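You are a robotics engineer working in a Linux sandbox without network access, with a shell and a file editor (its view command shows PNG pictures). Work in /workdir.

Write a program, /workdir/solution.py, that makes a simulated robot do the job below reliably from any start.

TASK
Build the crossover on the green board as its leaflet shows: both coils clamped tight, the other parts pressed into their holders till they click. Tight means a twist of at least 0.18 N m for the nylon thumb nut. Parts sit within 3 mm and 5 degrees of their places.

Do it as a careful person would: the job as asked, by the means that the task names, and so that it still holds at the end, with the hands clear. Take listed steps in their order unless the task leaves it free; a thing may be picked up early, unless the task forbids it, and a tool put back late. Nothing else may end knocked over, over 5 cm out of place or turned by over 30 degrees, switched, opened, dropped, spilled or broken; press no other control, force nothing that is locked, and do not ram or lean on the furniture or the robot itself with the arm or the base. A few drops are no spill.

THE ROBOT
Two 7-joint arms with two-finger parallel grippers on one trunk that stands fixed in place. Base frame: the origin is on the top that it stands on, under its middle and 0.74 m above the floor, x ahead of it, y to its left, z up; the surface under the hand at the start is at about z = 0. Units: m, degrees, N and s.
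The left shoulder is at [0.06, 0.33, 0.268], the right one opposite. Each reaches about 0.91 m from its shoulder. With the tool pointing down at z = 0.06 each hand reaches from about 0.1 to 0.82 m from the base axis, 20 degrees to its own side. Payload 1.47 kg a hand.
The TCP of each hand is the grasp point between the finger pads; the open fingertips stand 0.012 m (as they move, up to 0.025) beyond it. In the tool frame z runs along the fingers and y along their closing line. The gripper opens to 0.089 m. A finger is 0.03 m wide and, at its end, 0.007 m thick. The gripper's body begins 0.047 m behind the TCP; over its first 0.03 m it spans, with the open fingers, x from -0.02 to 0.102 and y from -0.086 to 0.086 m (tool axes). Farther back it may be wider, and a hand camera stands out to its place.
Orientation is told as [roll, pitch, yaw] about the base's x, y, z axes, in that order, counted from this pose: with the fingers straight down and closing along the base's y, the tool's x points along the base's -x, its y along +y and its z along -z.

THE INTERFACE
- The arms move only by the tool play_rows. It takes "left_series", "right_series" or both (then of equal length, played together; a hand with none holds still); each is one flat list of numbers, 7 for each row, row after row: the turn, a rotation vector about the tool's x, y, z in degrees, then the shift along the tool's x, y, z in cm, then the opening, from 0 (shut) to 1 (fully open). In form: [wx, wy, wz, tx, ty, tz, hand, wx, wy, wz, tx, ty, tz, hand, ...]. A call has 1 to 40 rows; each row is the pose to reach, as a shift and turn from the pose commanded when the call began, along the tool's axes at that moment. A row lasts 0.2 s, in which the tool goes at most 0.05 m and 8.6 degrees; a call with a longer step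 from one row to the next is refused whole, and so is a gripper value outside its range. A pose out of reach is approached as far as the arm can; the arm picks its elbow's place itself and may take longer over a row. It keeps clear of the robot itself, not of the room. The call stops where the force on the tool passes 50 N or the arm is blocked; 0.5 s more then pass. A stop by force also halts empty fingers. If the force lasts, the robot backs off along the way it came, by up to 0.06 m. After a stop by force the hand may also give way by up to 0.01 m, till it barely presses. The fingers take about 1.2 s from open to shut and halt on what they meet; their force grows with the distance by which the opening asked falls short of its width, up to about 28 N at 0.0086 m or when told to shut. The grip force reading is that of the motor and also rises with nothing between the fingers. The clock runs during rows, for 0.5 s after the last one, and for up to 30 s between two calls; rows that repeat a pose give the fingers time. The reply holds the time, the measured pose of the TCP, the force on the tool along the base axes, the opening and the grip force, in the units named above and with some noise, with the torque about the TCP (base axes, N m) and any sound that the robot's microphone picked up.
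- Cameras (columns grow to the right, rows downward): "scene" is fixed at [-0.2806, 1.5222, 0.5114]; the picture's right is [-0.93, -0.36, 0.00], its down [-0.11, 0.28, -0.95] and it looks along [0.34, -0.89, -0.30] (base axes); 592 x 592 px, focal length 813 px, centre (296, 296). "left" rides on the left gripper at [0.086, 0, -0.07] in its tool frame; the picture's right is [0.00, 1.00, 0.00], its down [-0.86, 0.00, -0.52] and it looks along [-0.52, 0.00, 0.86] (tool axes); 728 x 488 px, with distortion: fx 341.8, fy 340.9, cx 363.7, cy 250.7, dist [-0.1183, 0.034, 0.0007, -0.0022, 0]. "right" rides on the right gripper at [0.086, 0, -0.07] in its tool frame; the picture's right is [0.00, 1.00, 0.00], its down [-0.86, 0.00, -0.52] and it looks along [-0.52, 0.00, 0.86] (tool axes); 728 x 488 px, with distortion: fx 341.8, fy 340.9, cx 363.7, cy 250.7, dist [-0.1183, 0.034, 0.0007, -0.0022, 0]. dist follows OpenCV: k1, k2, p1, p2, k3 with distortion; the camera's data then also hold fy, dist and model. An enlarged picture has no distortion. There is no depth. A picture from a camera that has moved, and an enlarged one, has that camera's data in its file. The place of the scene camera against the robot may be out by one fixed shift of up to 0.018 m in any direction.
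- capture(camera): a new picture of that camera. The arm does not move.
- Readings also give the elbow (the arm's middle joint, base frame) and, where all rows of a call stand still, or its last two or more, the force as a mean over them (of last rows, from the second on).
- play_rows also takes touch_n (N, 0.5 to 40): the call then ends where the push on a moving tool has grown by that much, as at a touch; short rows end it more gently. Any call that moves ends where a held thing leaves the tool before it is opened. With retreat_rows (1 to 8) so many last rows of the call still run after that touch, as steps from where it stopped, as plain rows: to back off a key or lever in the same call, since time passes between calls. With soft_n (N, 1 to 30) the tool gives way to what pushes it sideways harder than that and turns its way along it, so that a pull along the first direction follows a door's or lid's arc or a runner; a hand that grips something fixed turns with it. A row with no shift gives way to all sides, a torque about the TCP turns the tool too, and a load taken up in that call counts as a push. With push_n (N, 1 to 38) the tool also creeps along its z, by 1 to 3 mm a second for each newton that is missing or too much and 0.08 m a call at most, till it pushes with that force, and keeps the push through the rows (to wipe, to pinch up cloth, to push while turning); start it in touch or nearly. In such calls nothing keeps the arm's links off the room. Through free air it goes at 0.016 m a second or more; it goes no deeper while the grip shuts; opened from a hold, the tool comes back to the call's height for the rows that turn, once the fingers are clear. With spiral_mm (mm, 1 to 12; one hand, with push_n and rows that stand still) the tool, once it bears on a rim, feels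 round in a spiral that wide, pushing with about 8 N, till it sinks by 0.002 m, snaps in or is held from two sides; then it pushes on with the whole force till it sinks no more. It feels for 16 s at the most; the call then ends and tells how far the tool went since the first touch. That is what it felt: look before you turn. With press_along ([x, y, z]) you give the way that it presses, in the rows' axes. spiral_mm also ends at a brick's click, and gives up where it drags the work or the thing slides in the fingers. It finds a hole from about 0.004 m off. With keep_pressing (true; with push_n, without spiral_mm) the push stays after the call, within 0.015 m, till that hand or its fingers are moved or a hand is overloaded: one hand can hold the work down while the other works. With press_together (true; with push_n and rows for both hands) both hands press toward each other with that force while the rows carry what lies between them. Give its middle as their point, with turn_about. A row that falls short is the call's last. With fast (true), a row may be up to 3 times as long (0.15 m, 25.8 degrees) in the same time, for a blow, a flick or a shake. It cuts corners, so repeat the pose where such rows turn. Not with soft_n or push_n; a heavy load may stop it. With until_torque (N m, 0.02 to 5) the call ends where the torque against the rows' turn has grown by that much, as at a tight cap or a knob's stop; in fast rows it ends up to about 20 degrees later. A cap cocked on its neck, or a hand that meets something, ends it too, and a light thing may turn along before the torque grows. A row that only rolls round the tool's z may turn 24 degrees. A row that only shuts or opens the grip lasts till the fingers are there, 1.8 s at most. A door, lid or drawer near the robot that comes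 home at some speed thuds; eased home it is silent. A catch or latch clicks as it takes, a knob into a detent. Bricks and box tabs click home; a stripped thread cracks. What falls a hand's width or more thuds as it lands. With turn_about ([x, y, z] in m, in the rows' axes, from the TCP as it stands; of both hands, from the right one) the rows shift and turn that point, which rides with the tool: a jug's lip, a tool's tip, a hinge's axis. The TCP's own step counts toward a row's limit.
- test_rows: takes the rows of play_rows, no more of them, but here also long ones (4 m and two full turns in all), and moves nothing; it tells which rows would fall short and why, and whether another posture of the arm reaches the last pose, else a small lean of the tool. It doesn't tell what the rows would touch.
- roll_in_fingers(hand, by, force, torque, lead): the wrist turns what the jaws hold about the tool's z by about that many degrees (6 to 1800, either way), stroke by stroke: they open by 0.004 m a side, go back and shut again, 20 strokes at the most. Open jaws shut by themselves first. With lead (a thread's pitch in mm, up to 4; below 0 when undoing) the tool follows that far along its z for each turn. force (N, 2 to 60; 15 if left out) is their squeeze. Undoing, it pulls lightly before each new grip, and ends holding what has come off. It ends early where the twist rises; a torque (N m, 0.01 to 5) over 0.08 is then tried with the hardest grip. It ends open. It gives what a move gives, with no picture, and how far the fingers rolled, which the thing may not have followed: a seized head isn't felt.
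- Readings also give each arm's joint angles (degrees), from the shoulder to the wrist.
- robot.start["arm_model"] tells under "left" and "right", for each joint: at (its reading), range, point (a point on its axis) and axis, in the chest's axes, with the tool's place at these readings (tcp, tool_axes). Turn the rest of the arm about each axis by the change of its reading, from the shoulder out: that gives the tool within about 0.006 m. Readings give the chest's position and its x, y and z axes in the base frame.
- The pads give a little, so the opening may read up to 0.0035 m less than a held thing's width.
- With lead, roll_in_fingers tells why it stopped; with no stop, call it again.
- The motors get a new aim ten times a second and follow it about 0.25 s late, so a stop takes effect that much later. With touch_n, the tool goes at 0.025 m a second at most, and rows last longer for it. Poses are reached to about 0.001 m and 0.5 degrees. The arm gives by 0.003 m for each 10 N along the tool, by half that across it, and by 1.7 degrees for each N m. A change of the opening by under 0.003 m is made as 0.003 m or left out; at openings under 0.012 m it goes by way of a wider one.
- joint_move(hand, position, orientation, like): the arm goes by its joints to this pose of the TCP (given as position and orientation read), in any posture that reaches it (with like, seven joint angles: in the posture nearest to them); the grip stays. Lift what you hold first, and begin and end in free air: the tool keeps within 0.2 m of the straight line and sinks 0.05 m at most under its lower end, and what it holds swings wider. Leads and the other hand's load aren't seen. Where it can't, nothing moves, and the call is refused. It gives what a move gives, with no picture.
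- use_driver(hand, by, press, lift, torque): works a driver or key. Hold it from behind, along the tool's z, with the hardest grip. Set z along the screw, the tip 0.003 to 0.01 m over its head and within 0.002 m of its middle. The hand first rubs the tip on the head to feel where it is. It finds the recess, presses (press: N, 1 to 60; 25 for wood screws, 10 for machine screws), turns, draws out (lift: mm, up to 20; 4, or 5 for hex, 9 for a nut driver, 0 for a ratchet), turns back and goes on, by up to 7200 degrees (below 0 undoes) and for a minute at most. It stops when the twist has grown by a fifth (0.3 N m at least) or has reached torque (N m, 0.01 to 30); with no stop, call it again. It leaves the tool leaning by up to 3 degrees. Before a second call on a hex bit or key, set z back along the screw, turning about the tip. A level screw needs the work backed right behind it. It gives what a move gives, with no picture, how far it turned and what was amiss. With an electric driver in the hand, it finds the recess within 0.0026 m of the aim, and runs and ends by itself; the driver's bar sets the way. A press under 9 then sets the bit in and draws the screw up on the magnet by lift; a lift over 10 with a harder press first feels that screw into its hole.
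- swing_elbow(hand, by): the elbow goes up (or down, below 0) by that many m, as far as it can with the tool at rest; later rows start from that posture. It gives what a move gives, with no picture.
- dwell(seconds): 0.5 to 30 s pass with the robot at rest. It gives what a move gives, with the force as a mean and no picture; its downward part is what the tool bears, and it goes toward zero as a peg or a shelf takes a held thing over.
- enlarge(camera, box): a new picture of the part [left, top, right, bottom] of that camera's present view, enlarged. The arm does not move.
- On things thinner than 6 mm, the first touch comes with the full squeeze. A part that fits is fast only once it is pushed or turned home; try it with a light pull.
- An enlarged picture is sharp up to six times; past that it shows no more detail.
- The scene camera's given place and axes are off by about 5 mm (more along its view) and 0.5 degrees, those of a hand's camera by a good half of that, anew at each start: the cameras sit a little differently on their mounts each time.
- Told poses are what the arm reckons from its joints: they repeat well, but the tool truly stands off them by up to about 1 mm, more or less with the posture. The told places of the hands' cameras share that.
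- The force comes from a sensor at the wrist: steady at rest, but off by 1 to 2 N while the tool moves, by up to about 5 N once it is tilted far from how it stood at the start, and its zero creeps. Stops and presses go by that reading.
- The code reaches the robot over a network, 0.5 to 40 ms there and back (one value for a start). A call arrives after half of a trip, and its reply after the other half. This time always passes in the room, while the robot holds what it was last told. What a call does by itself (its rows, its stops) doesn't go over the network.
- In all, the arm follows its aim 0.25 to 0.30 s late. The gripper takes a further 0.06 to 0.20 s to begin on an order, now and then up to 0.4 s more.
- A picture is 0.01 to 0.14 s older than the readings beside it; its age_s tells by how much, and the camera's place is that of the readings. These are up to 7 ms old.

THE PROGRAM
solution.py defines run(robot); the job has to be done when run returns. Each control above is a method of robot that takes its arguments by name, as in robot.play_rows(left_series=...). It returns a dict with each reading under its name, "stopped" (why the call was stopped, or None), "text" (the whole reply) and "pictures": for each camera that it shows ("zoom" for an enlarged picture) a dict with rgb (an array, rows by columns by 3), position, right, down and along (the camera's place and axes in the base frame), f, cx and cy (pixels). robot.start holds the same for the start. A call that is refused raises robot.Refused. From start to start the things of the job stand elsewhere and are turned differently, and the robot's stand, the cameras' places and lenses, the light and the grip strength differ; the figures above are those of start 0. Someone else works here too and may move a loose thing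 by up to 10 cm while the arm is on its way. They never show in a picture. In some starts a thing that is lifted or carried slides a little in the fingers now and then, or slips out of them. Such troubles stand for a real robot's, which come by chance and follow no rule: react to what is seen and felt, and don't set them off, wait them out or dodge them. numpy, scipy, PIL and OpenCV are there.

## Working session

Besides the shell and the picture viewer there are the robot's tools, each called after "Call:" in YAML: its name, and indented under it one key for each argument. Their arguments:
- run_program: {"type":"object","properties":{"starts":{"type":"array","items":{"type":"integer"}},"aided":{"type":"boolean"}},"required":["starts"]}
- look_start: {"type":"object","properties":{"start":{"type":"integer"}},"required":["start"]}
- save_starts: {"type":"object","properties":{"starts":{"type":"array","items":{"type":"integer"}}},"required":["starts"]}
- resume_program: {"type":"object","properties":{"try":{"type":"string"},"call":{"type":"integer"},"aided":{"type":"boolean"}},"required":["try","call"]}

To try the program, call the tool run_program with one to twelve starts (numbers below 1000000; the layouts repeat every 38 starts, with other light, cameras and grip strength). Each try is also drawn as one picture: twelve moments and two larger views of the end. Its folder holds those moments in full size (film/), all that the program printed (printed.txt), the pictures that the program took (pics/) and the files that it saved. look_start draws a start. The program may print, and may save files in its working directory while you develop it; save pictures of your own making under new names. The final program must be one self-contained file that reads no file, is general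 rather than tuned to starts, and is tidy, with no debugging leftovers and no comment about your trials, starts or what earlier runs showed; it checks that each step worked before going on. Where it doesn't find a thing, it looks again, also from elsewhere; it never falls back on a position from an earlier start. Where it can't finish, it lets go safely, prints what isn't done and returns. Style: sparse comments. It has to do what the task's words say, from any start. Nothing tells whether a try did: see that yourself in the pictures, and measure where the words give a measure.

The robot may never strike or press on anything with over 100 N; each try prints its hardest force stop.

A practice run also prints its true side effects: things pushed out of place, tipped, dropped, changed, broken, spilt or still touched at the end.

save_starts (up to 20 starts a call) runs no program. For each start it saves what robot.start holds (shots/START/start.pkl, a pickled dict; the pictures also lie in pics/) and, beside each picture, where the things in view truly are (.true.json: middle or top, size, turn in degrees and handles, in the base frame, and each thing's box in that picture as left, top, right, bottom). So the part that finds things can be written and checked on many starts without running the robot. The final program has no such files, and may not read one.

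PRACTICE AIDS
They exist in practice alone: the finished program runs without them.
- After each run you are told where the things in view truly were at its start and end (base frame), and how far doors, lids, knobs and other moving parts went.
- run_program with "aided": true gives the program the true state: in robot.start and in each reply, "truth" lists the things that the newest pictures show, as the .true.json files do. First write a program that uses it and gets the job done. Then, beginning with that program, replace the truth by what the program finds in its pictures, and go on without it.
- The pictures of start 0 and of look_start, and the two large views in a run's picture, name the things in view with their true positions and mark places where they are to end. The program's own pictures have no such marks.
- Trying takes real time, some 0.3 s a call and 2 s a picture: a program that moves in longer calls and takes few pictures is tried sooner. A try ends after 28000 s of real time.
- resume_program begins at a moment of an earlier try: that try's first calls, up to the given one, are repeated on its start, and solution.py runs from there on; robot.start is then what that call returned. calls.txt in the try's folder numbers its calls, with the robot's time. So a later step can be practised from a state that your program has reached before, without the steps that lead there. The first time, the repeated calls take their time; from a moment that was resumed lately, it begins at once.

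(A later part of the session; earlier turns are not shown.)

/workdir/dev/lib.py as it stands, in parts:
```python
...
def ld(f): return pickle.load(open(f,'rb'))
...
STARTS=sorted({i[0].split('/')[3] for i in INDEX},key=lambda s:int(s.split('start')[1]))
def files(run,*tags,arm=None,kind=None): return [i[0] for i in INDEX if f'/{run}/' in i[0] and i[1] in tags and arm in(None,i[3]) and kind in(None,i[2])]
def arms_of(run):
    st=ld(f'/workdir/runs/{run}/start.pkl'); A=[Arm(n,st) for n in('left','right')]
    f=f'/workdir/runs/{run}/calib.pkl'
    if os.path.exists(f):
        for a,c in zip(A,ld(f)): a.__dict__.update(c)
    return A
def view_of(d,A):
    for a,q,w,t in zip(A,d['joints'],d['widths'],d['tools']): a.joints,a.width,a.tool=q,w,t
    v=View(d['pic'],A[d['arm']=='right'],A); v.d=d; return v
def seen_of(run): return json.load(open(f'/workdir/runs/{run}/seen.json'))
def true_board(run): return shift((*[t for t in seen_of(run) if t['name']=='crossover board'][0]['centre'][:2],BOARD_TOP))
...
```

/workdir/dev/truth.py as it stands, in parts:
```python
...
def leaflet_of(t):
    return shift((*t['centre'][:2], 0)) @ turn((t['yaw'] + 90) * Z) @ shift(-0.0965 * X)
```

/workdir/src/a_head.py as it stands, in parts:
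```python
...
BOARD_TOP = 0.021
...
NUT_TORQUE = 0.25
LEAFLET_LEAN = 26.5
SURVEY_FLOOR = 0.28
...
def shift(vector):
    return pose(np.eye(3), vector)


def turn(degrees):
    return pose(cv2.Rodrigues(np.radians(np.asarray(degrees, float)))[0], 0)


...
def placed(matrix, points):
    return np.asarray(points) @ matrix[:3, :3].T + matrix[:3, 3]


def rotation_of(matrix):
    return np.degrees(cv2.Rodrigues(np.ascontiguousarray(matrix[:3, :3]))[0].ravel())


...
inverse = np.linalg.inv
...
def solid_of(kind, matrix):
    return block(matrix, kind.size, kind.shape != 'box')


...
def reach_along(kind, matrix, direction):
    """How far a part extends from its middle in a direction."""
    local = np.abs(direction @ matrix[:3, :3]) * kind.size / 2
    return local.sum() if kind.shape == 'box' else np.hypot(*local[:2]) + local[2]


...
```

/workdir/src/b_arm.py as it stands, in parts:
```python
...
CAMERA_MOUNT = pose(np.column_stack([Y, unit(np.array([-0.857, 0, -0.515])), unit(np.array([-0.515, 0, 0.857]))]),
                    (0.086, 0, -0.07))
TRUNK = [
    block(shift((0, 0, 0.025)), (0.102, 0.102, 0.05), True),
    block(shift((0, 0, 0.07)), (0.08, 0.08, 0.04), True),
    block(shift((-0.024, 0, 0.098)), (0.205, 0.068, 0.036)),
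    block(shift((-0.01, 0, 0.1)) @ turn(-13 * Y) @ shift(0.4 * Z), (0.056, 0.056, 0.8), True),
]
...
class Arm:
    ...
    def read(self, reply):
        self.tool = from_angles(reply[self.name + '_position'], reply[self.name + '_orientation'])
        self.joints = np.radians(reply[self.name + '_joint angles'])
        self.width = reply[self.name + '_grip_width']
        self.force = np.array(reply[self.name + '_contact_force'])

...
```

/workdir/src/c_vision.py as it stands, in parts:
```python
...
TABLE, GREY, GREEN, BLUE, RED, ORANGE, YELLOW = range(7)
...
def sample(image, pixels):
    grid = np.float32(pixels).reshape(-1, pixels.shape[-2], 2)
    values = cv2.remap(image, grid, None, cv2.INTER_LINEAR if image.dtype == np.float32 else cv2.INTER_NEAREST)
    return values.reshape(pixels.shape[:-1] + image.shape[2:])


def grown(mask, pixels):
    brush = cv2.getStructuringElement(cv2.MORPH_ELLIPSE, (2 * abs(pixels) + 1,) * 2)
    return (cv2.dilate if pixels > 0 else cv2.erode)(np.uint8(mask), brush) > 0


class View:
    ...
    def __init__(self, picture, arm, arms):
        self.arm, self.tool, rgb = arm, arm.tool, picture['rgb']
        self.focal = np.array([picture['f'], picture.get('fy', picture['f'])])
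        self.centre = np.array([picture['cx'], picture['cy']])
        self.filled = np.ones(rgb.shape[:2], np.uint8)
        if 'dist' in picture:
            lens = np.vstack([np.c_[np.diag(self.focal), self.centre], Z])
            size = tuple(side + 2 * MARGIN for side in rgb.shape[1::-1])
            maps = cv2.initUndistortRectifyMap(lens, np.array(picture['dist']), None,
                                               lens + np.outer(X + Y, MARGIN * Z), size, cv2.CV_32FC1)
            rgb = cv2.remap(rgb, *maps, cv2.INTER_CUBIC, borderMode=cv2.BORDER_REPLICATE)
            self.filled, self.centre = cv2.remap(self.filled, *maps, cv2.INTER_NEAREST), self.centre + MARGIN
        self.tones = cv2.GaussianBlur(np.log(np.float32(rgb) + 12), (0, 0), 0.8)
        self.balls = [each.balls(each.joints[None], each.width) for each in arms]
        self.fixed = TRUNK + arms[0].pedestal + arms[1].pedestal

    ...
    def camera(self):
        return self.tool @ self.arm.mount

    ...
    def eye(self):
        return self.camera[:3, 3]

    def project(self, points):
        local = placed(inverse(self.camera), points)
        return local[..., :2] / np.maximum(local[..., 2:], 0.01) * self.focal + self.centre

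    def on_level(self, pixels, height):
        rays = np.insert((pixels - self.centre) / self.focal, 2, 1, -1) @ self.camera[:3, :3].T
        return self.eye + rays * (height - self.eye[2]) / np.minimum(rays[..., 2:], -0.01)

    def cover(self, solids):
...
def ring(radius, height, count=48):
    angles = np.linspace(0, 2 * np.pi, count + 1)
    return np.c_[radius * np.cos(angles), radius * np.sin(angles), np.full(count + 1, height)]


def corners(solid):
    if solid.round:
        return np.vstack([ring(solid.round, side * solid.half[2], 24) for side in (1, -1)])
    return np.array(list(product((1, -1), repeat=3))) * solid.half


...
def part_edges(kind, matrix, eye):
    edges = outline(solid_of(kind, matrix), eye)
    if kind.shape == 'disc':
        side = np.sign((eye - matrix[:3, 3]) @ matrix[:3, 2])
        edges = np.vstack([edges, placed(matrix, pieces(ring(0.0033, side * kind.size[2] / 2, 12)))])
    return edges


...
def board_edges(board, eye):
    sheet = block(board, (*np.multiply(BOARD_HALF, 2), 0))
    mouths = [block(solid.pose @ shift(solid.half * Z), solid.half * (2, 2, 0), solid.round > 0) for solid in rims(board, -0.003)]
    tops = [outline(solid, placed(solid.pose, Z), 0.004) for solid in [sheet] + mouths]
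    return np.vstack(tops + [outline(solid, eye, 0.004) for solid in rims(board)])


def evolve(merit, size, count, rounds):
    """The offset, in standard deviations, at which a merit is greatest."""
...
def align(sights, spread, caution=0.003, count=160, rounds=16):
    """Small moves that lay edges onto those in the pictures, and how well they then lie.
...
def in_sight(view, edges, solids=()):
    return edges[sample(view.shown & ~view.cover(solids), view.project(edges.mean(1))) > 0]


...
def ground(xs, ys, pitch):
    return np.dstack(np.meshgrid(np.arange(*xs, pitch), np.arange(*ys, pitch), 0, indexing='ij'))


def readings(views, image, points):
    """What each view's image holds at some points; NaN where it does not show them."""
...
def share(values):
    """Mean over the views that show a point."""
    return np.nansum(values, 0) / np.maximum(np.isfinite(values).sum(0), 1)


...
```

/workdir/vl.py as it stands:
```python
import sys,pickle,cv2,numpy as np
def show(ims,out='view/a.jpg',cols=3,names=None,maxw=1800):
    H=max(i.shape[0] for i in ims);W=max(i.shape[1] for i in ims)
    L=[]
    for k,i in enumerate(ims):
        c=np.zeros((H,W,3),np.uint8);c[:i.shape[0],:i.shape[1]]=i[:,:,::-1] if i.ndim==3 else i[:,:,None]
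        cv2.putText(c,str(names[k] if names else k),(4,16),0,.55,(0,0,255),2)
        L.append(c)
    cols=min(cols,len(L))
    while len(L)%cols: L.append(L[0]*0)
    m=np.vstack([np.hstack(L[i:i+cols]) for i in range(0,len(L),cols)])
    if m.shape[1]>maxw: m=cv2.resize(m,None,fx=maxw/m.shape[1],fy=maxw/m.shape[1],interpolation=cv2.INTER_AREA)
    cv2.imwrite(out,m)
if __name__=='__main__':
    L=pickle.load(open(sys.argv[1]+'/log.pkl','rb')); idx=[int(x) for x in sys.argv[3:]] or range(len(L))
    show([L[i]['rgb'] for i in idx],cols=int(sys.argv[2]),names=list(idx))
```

View /workdir/view/a.jpg

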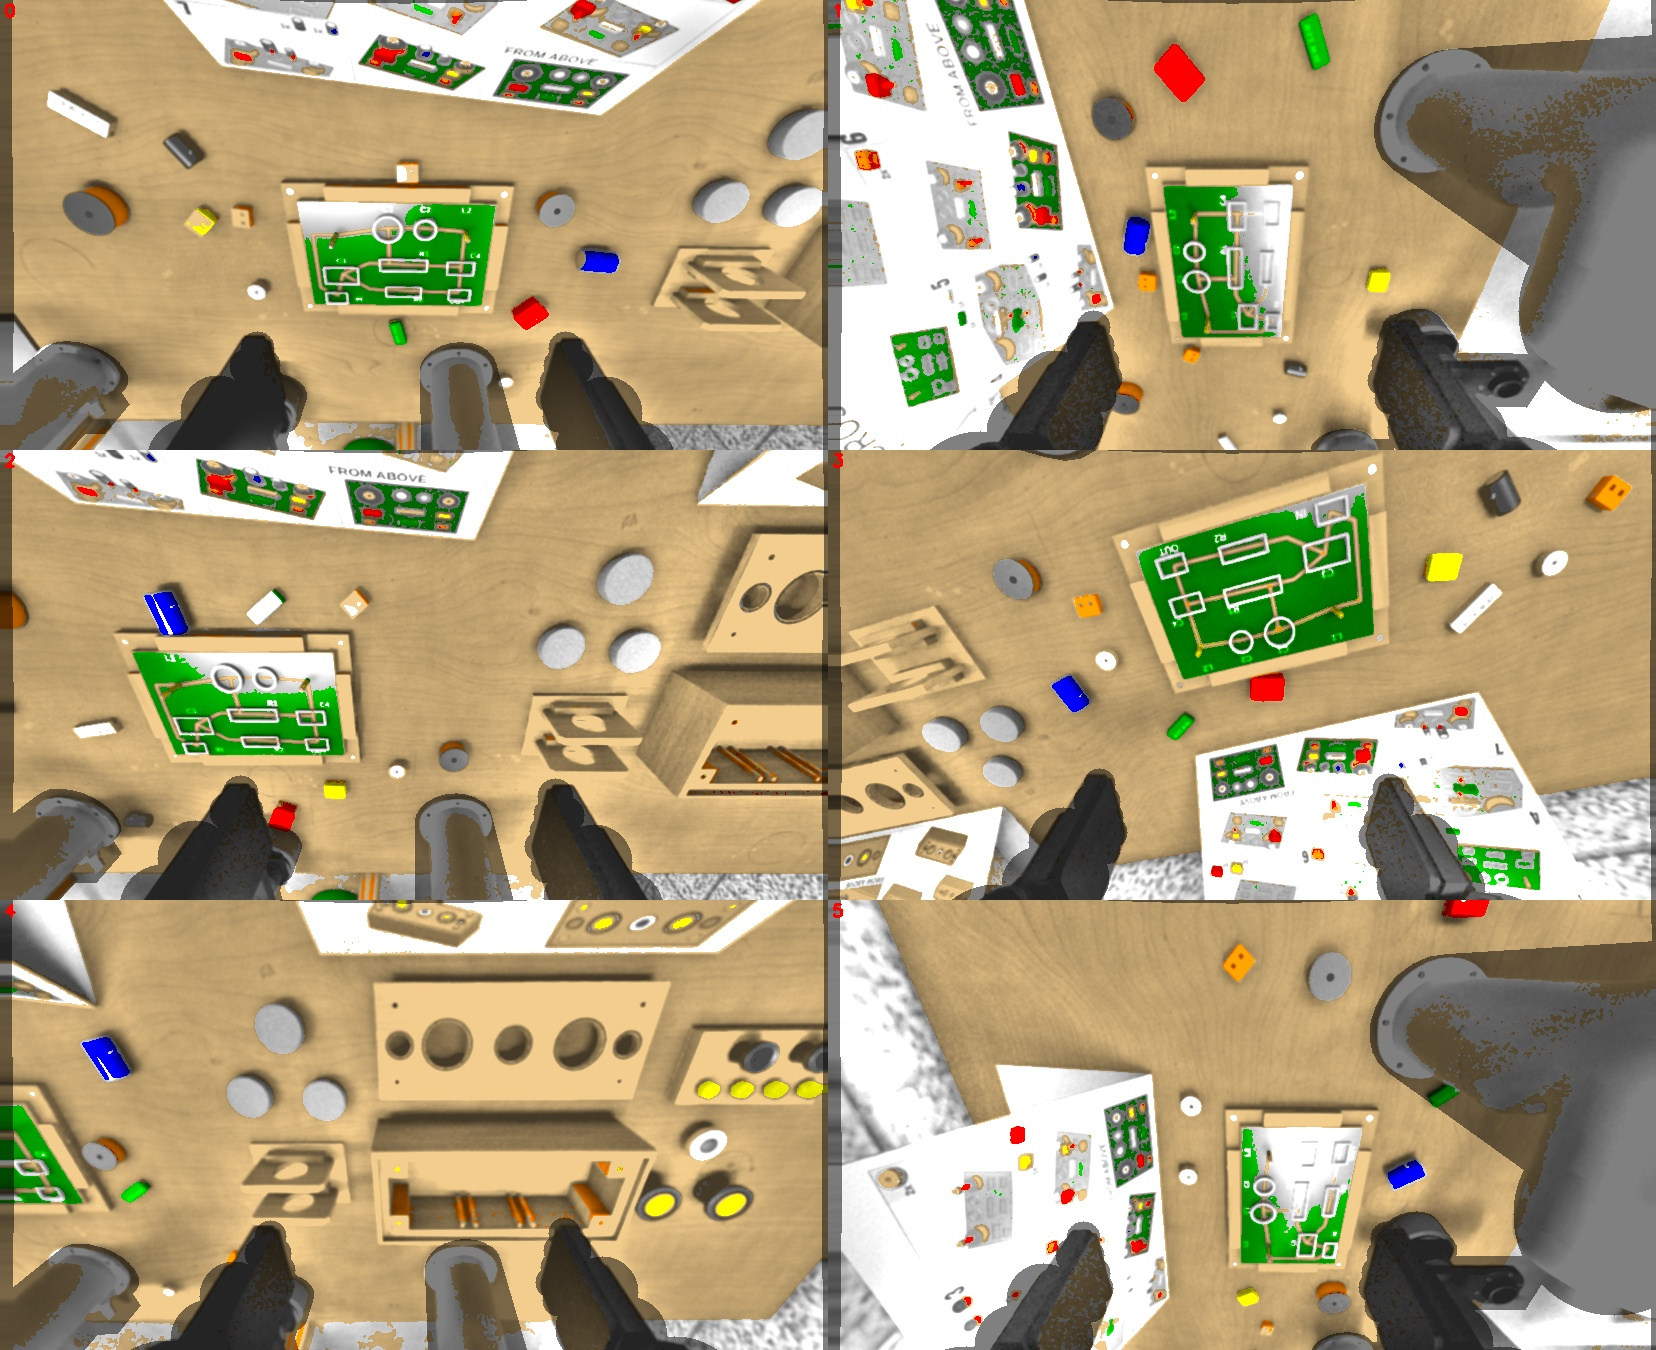

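```bash
cd /workdir && cat >> src/c_vision.py <<'E'


def on_table(far, swing):
    return far, far, 0, 0, 0, swing


def fit_board(views, board, spread, solids=()):
    (move,), quality = align([(view, in_sight(view, board_edges(board, view.eye), solids), [board]) for view in views], spread, 0)
    return board @ move, quality


def find_board(views):
    cells = ground((0, 0.7), (-0.7, 0.7), 0.005) + BOARD_TOP * Z
    green = share(readings(views, lambda view: np.uint8(view.hues == GREEN), cells)) > 0.3
    count, labels, stats, _ = cv2.connectedComponentsWithStats(np.uint8(grown(grown(green, 3), -3)))
    if count < 2:
        return None
    patch = cells[labels == 1 + stats[1:, cv2.CC_STAT_AREA].argmax()]
    middle, (first, second), yaw = cv2.minAreaRect(np.float32(patch[:, :2]))
    guesses = [shift((*middle, BOARD_TOP)) @ turn((yaw + 90 * (first > second) + half) * Z) for half in (0, 180)]
    board, quality = max((fit_board(views, guess, on_table(0.008, 3)) for guess in guesses), key=lambda fit: fit[1])
    return board if quality > 0.15 else None


def calibrate(arm, views, board):
    """Finds how the camera sits on its mount from views of the board; returns where they show the board."""
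    for part in (1, 0.4):
        sights = [(view, in_sight(view, board_edges(board, view.eye)), [board, view.camera]) for view in views]
        (move, slip), _ = align(sights, part * np.array([on_table(0.003, 0.5), (0.002,) * 3 + (0.3,) * 3]), 0, 240, 26)
        board, arm.mount = board @ move, arm.mount @ inverse(slip)
    return board


def find_leaflet(views, board):
    """The frame at the middle of the leaflet's foot, if it stands behind the board."""
    half, lean = LEAFLET_SIZE[0] / 2, turn(LEAFLET_LEAN * Y)
    border = np.array([(0, y, 0.012) for y in np.linspace(-half, half, 16)[1:-1]]
                      + [(0, y, z) for y in (0.012 - half, half - 0.012) for z in np.linspace(0.02, 0.12, 6)])
    beside = np.vstack([border[:14] * (1, 1, 0) - 0.012 * X, placed(lean, border[14:] * (1, 1.12, 1))])
    points = np.vstack([placed(lean, border), beside])
    guess = shift(board[:3, 3] * (1, 1, 0) + 0.2 * X)

    def foot(offset):
        return guess @ shift((0.05 * offset[0], 0.1 * offset[1], 0)) @ turn(8 * offset[2] * Z)

    def merit(tries, _=None):
        hues = readings(views, lambda view: view.hues, np.array([placed(foot(offset), points) for offset in tries]))
        wanted = np.repeat([GREY, TABLE], len(border))
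        return share(np.where(np.isnan(hues), np.nan, hues == wanted)).mean(1)

    best = evolve(merit, 3, 200, 10)
    return foot(best) if merit([best])[0] > 0.75 else None


def resting(kind):
    """Ways in which a part can rest on the table, leaving out those that look alike."""
    return [shift(reach_along(kind, rest, Z) * Z) @ rest for rest in (turn(90 * X), np.eye(4), turn(90 * Y))[:2 + (kind.shape == 'box')]]


def coloured(view, colour):
    """Where a view has the colour of a kind of part."""
    if colour not in view.masks:
        hues, light = view.hues, view.light
        if colour == 'white':
            mask = (hues == GREY) & (light > 0.1)
        elif colour == 'black':
            mask = (hues == GREY) & (light < 0.1) | (light < -1)
        elif colour == 'coil':
            mask = (hues == GREY) | (hues == ORANGE) | (light < -1)
        else:
            mask = hues == {'green': GREEN, 'blue': BLUE, 'red': RED, 'orange': ORANGE, 'yellow': YELLOW}[colour]
        view.masks[colour] = np.uint8(grown(grown(mask, 2), -2))
    return view.masks[colour]


COMPASS = ring(1, 0, 16)[:-1, :2]


def guesses(view, kind, solids):
    """Poses that would explain the blots of a part's colour in a view, each with its misfit."""
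    mask = grown(grown(coloured(view, kind.colour) & view.shown & ~view.cover(solids), -1), 1)
    shape, found = corners(solid_of(kind, np.eye(4))), []
    for contour in cv2.findContours(np.uint8(mask), cv2.RETR_EXTERNAL, cv2.CHAIN_APPROX_SIMPLE)[0]:
        extent = (contour[:, 0] @ COMPASS.T).max(0) + 0.5
        middle = extent @ COMPASS / 8
        place = view.on_level(middle, 0.01)
        scale = view.focal[0] / ((place - view.eye) @ view.camera[:3, 2])
        if scale < 400 or not 0.5 < 2 * (extent - COMPASS @ middle).max() / scale / np.linalg.norm(kind.size) < 1.4:
            continue
        for rest in resting(kind):
            place = view.on_level(middle, rest[2, 3]) * (1, 1, 0)
            poses = shift(place) @ HALF_TURN @ rest
            errors = extent - (view.project(shape @ poses[:, :3, :3].transpose(0, 2, 1) + poses[:, None, :3, 3]) @ COMPASS.T).max(1)
            misfits = (errors - errors @ COMPASS @ COMPASS.T / 8).std(1) / scale + np.abs(errors.mean(1)) / scale / 2
            if misfits.min() < 0.004:
                found.append((misfits.min(), poses[misfits.argmin()]))
    return found


HALF_TURN = np.array([turn(yaw * Z) for yaw in range(0, 180, 6)])


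def colour_match(view, kind, matrix):
    """How much more of the part's colour there is inside its outline than around it."""
    inside = view.project(placed(matrix, np.array(list(product((-0.3, -0.1, 0.1, 0.3), repeat=3))) * kind.size))
    border = view.project(placed(matrix, corners(solid_of(kind, np.eye(4))))) - inside.mean(0)
    around = inside.mean(0) + 1.35 * (border @ COMPASS.T).max(0)[:, None] * COMPASS
    mask = coloured(view, kind.colour)
    return sample(mask, inside).mean() - sample(mask & view.shown, around).mean()


def shows(view, kind, matrix, solids=()):
    pixels = view.project(placed(matrix, corners(solid_of(kind, np.eye(4)))))
    return sample(view.shown & ~view.cover(solids), pixels).mean() > 0.7


def fit_part(views, kind, matrix, far, swing):
    """A resting part's pose from views that show it, and how well they bear it out."""
    for part in (1, 0.3):
        level = shift(matrix[:3, 3])
        sights = [(view, in_sight(view, part_edges(kind, matrix, view.eye)), [level]) for view in views]
        spread = on_table(far * part, swing * part * (kind.shape == 'box' or abs(matrix[2, 2]) < 0.5))
        (move,), quality = align(sights, spread, count=96, rounds=10)
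        matrix = level @ move @ inverse(level) @ matrix
    return matrix, quality, np.mean([colour_match(view, kind, matrix) for view in views])
E
python3 - <<'E'
p='/workdir/src/c_vision.py'; s=open(p).read()
s=s.replace("self.fixed = TRUNK + arms[0].pedestal + arms[1].pedestal","self.fixed, self.masks = TRUNK + arms[0].pedestal + arms[1].pedestal, {}")
open(p,'w').write(s)
p='/workdir/src/a_head.py'; s=open(p).read()
s=s.replace("LEAFLET_LEAN = 26.5","LEAFLET_SIZE = (0.42, 0.297)\nLEAFLET_LEAN = 26.5")
open(p,'w').write(s)
E
cat > /tmp/d.py <<'E'
exec(open('/workdir/dev/lib.py').read())
for run in [STARTS[int(a)] for a in sys.argv[1:]]:
    A=arms_of(run); B0=true_board(run); t=time.time()
    for a in A:a.mount=CAMERA_MOUNT
    V=[view_of(ld(f),A) for f in files(run,'survey')]
    B=find_board(V); o='%s board %s %.1f'%(run[4:],((B-B0)[:2,3]*1000).round(1),rotation_of(B)[2])
    W=[view_of(ld(f),A) for f in files(run,'board')]
    Bs=[calibrate(a,[v for v in V+W if v.arm is a],B) for a in A]
    o+=' cal '+' '.join('%s %.2f'%(((b-B0)[:2,3]*1000).round(1),rotation_of(b)[2]) for b in Bs)
    pickle.dump([dict(mount=a.mount,table_chroma=a.table_chroma) for a in A],open(f'runs/{run}/calib.pkl','wb'))
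    L=find_leaflet(V,B); L0=leaflet_of([t for t in seen_of(run) if t['name']=='crossover leaflet'][0]); E=inverse(L0)@L if L is not None else np.eye(4)*np.nan
    print(o,'leaf',(E[:2,3]*1000).round(1),rotation_of(E)[2].round(1),'%.0fs'%(time.time()-t),flush=True)
E
python3 /tmp/d.py 0 1 2 3 4 5 6 & python3 /tmp/d.py 7 8 9 10 11 12; wait
```

```text
start0 board [1.9 1.3] 0.0 cal [-0.2  0.2] 0.09 [-0.   0.9] 0.17 leaf [-1.7  1.4] 0.1 12s
start7 board [ 0.2 -2.3] 0.0 cal [-0.6  0.3] 0.01 [-0.1 -0.1] -0.01 leaf [-3.2  0.6] 0.2 12s
start1 board [ 2.6 -1.2] 0.0 cal [0.5 0. ] -0.01 [0.1 0.3] 0.06 leaf [-2.6  6.1] -0.5 7s
start8 board [-2.2  1.9] -0.2 cal [-1.7 -0.2] -0.10 [-0.2  0.2] 0.02 leaf [-3.2 -0.5] -0.1 7s
start2 board [-0.4  0.3] 0.1 cal [ 0.6 -0.3] -0.02 [0.  0.1] -0.00 leaf [-1.8  1.8] 0.0 7s
start9 board [ 4.  -0.6] -0.1 cal [-0.1  0.2] 0.07 [-0.8  0.4] 0.03 leaf [-1.7 -1.1] 0.4 7s
start3 board [-0.1 -0.4] -0.4 cal [-0.1 -0.5] -0.02 [-0.2 -0.3] -0.02 leaf [-2.7  2.6] 0.3 6s
start10 board [-0.2 -1.2] -0.1 cal [-0.8 -0.1] -0.24 [-0.3  0.4] 0.11 leaf [-2.6  2.2] -0.5 7s
start4 board [0.6 1.4] -0.1 cal [-0.1  0.4] 0.00 [-0.1 -0.1] 0.10 leaf [-2.5  5.3] -0.0 7s
start11 board [1.5 0.2] -0.4 cal [-0.1 -0.1] 0.04 [ 0.8 -0.5] -0.14 leaf [-1.5 -3.6] 0.1 7s
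start5 board [0.6 0.3] 0.0 cal [ 0.1 -0.1] 0.02 [-0.1 -0. ] 0.04 leaf [-3.4 -0.4] 0.1 6s
start12 board [ 2.1 -2.1] 0.2 cal [-0.1  0.2] 0.07 [ 0.9 -1.1] -0.21 leaf [ 0.2 -1.4] -0.2 7s
start6 board [ 0.7 -0.2] 0.1 cal [-0.2 -0.1] -0.15 [-0.2  0.1] -0.05 leaf [-3.2  2.2] -0.2 6s
```

```bash
cd /workdir && ls && wc -l src/*.py dev/*.py && cat build.py probe.sh && cat src/a_head.py
```

```text
build.py
dev
last.sh
lg.sh
mk.py
mont.py
pics
probe.sh
runs
shots
solution.py
src
start0
tab.py
tab2.py
vd.py
view
vl.py
xb.sh
   174 src/a_head.py
   141 src/b_arm.py
   384 src/c_vision.py
   224 src/d_motion.py
   253 src/e_plan.py
   199 src/g_build.py
    85 dev/aided.py
    55 dev/base0.py
    25 dev/e1.py
    32 dev/e2.py
    36 dev/e3.py
    16 dev/e4.py
    28 dev/e5.py
    24 dev/e6.py
    11 dev/e7.py
    50 dev/fitboard.py
     6 dev/index.py
    28 dev/kin0.py
    54 dev/lib.py
    22 dev/log.py
    56 dev/offline.py
    10 dev/p1.py
    33 dev/p2.py
    34 dev/survey0.py
    17 dev/truth.py
    20 dev/vis0.py
    39 dev/x0.py
  2056 total
import sys
mode=sys.argv[1]
S=lambda *f:''.join(open('/workdir/'+x).read() for x in f)
if mode=='aided':
    s=S('src/a_head.py','src/b_arm.py','src/d_motion.py','src/e_plan.py','dev/truth.py','dev/log.py','dev/aided.py','src/g_build.py')
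open('/workdir/solution.py','w').write(s)
compile(s,'solution.py','exec')
#!/bin/bash
# probe.sh file : builds solution.py = sources + probe file (defines run)
cat src/a_head.py src/b_arm.py src/d_motion.py src/e_plan.py dev/truth.py dev/log.py > solution.py
python3 - <<F >> solution.py
import pickle
s=pickle.load(open('/workdir/${2:-runs/014_start1}/start.pkl','rb'))
print('MODEL=',{k:s[k] for k in ('arm_model','chest position')})
F
cat $1 >> solution.py
"""Builds the loudspeaker crossover in the order of its leaflet.

Coils and nuts are put on with one hand. The other parts lie on their backs, so one hand
picks each up and holds it upright for the other, which presses it into its holder.
"""
from collections import namedtuple
from dataclasses import dataclass
from functools import cached_property
from itertools import product

import cv2
import numpy as np
from scipy.sparse.csgraph import dijkstra

X, Y, Z = np.eye(3)
MM = 0.001
OPEN = 0.089

# A part's axes: x along its length, y out of its labelled face, z up as it stands on the board.
Kind = namedtuple('Kind', 'name shape size colour')
LARGE_COIL = Kind('large coil', 'disc', (0.058, 0.058, 0.028), 'coil')
SMALL_COIL = Kind('small coil', 'disc', (0.044, 0.044, 0.020), 'coil')
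NUT = Kind('thumb nut', 'disc', (0.026, 0.026, 0.016), 'white')
WHITE_RESISTOR = Kind('white resistor', 'box', (0.060, 0.014, 0.019), 'white')
GREEN_RESISTOR = Kind('green resistor', 'box', (0.046, 0.012, 0.018), 'green')
PLUG = Kind('plug', 'box', (0.026, 0.014, 0.022), 'orange')
RED_FILM = Kind('red capacitor', 'box', (0.042, 0.022, 0.032), 'red')
YELLOW_FILM = Kind('yellow capacitor', 'box', (0.032, 0.016, 0.026), 'yellow')
BLUE_CAN = Kind('blue capacitor', 'can', (0.030, 0.030, 0.046), 'blue')
BLACK_CAN = Kind('black capacitor', 'can', (0.022, 0.022, 0.036), 'black')

# Places on the board, from the middle of its top; x runs toward the row of the coils.
Step = namedtuple('Step', 'kind label place')
STEPS = [
    Step(LARGE_COIL, 'L1', (0.035, 0.080, 0)),
    Step(SMALL_COIL, 'L2', (0.042, -0.088, 0)),
    Step(NUT, 'L1', (0.035, 0.080, LARGE_COIL.size[2])),
    Step(NUT, 'L2', (0.042, -0.088, SMALL_COIL.size[2])),
    Step(WHITE_RESISTOR, 'R1', (-0.008, -0.008, 0)),
    Step(GREEN_RESISTOR, 'R2', (-0.052, -0.008, 0)),
    Step(PLUG, 'IN', (-0.064, 0.088, 0)),
    Step(PLUG, 'OUT', (-0.056, -0.088, 0)),
    Step(RED_FILM, 'C3', (-0.026, 0.078, 0)),
    Step(YELLOW_FILM, 'C4', (-0.012, -0.086, 0)),
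    Step(BLUE_CAN, 'C1', (0.046, 0.012, 0)),
    Step(BLACK_CAN, 'C2', (0.046, -0.036, 0)),
]
BOARD_TOP = 0.021
BOARD_HALF = (0.079, 0.124)
STUD_OVER_COIL = 0.009
RIM_HEIGHT = {'box': 0.006, 'can': 0.008}
RIM_WIDTH = {'box': 0.0035, 'can': 0.00405}
NUT_TORQUE = 0.25
LEAFLET_SIZE = (0.42, 0.297)
LEAFLET_LEAN = 26.5
SURVEY_FLOOR = 0.28
MOVES_PER_STEP = 24


class Trouble(Exception):
    """A step went wrong and may be tried again."""


class NoWay(Trouble):
    """An arm cannot get where it was sent."""


class Stuck(Exception):
    """The job cannot go on."""


@dataclass(eq=False)
class Thing:
    kind: Kind
    pose: np.ndarray
    seated: bool = False
    lost: bool = False


# ---------------------------------------------------------------- geometry

def pose(rotation, position):
    matrix = np.eye(4)
    matrix[:3, :3], matrix[:3, 3] = rotation, position
    return matrix


def shift(vector):
    return pose(np.eye(3), vector)


def turn(degrees):
    return pose(cv2.Rodrigues(np.radians(np.asarray(degrees, float)))[0], 0)


def frame(x, z, position):
    return pose(np.column_stack([x, np.cross(z, x), z]), position)


def heading(degrees):
    return turn(degrees * Z)[:3, 0]


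def downward(position, yaw):
    return frame(-heading(yaw), -Z, position)


def unit(vectors):
    return vectors / np.maximum(np.linalg.norm(vectors, axis=-1, keepdims=True), 1e-12)


def onto(direction, other):
    return turn(unit(np.cross(direction, other)) * np.degrees(np.arccos(np.clip(direction @ other, -1, 1))))


def placed(matrix, points):
    return np.asarray(points) @ matrix[:3, :3].T + matrix[:3, 3]


def rotation_of(matrix):
    return np.degrees(cv2.Rodrigues(np.ascontiguousarray(matrix[:3, :3]))[0].ravel())


def from_angles(position, angles):
    roll, pitch, yaw = angles
    return shift(position) @ turn(yaw * Z) @ turn(pitch * Y) @ turn(roll * X) @ downward(0, 0)


def to_angles(tool):
    rest = tool @ downward(0, 0)
    yaw = np.degrees(np.arctan2(rest[1, 0], rest[0, 0]))
    rest = turn(-yaw * Z) @ rest
    roll, pitch = np.degrees(np.arctan2([-rest[1, 2], -rest[2, 0]], [rest[1, 1], rest[0, 0]]))
    return [float(roll), float(pitch), float(yaw)]


inverse = np.linalg.inv
Solid = namedtuple('Solid', 'pose half round')


def block(matrix, size, rounded=False):
    half = np.array(size) / 2
    return Solid(matrix, half, half[0] * rounded)


def solid_of(kind, matrix):
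    return block(matrix, kind.size, kind.shape != 'box')


def distances(points, solids):
    """Distance of each point from each solid, zero inside."""
    frames = inverse([solid.pose for solid in solids]).astype(np.float32)
    radius = np.float32([solid.round for solid in solids])
    core = np.float32([solid.half - (solid.round, solid.round, 0) for solid in solids])
    flat = np.float32(points).reshape(-1, 3)
    x, y, z = (np.maximum(np.abs(flat @ frames[:, i, :3].T + frames[:, i, 3]) - core[:, i], 0) ** 2 for i in range(3))
    return np.sqrt(np.maximum(np.sqrt(x + y) - radius, 0) ** 2 + z).reshape(*np.shape(points)[:-1], len(solids))


def ball_gaps(middles, radii, others, other_radii):
    """Least gap between two sets of balls, for each row of the first."""
    squares = (middles ** 2).sum(2)[..., None] + (others ** 2).sum(2)[:, None] - 2 * middles @ others.transpose(0, 2, 1)
    return ((np.sqrt(np.abs(squares)) - other_radii).min(2) - radii).min(1)


def reach_along(kind, matrix, direction):
    """How far a part extends from its middle in a direction."""
    local = np.abs(direction @ matrix[:3, :3]) * kind.size / 2
    return local.sum() if kind.shape == 'box' else np.hypot(*local[:2]) + local[2]


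def grip_width(kind, hold):
    return 2 * reach_along(kind, np.eye(4), hold[:3, 1])
```

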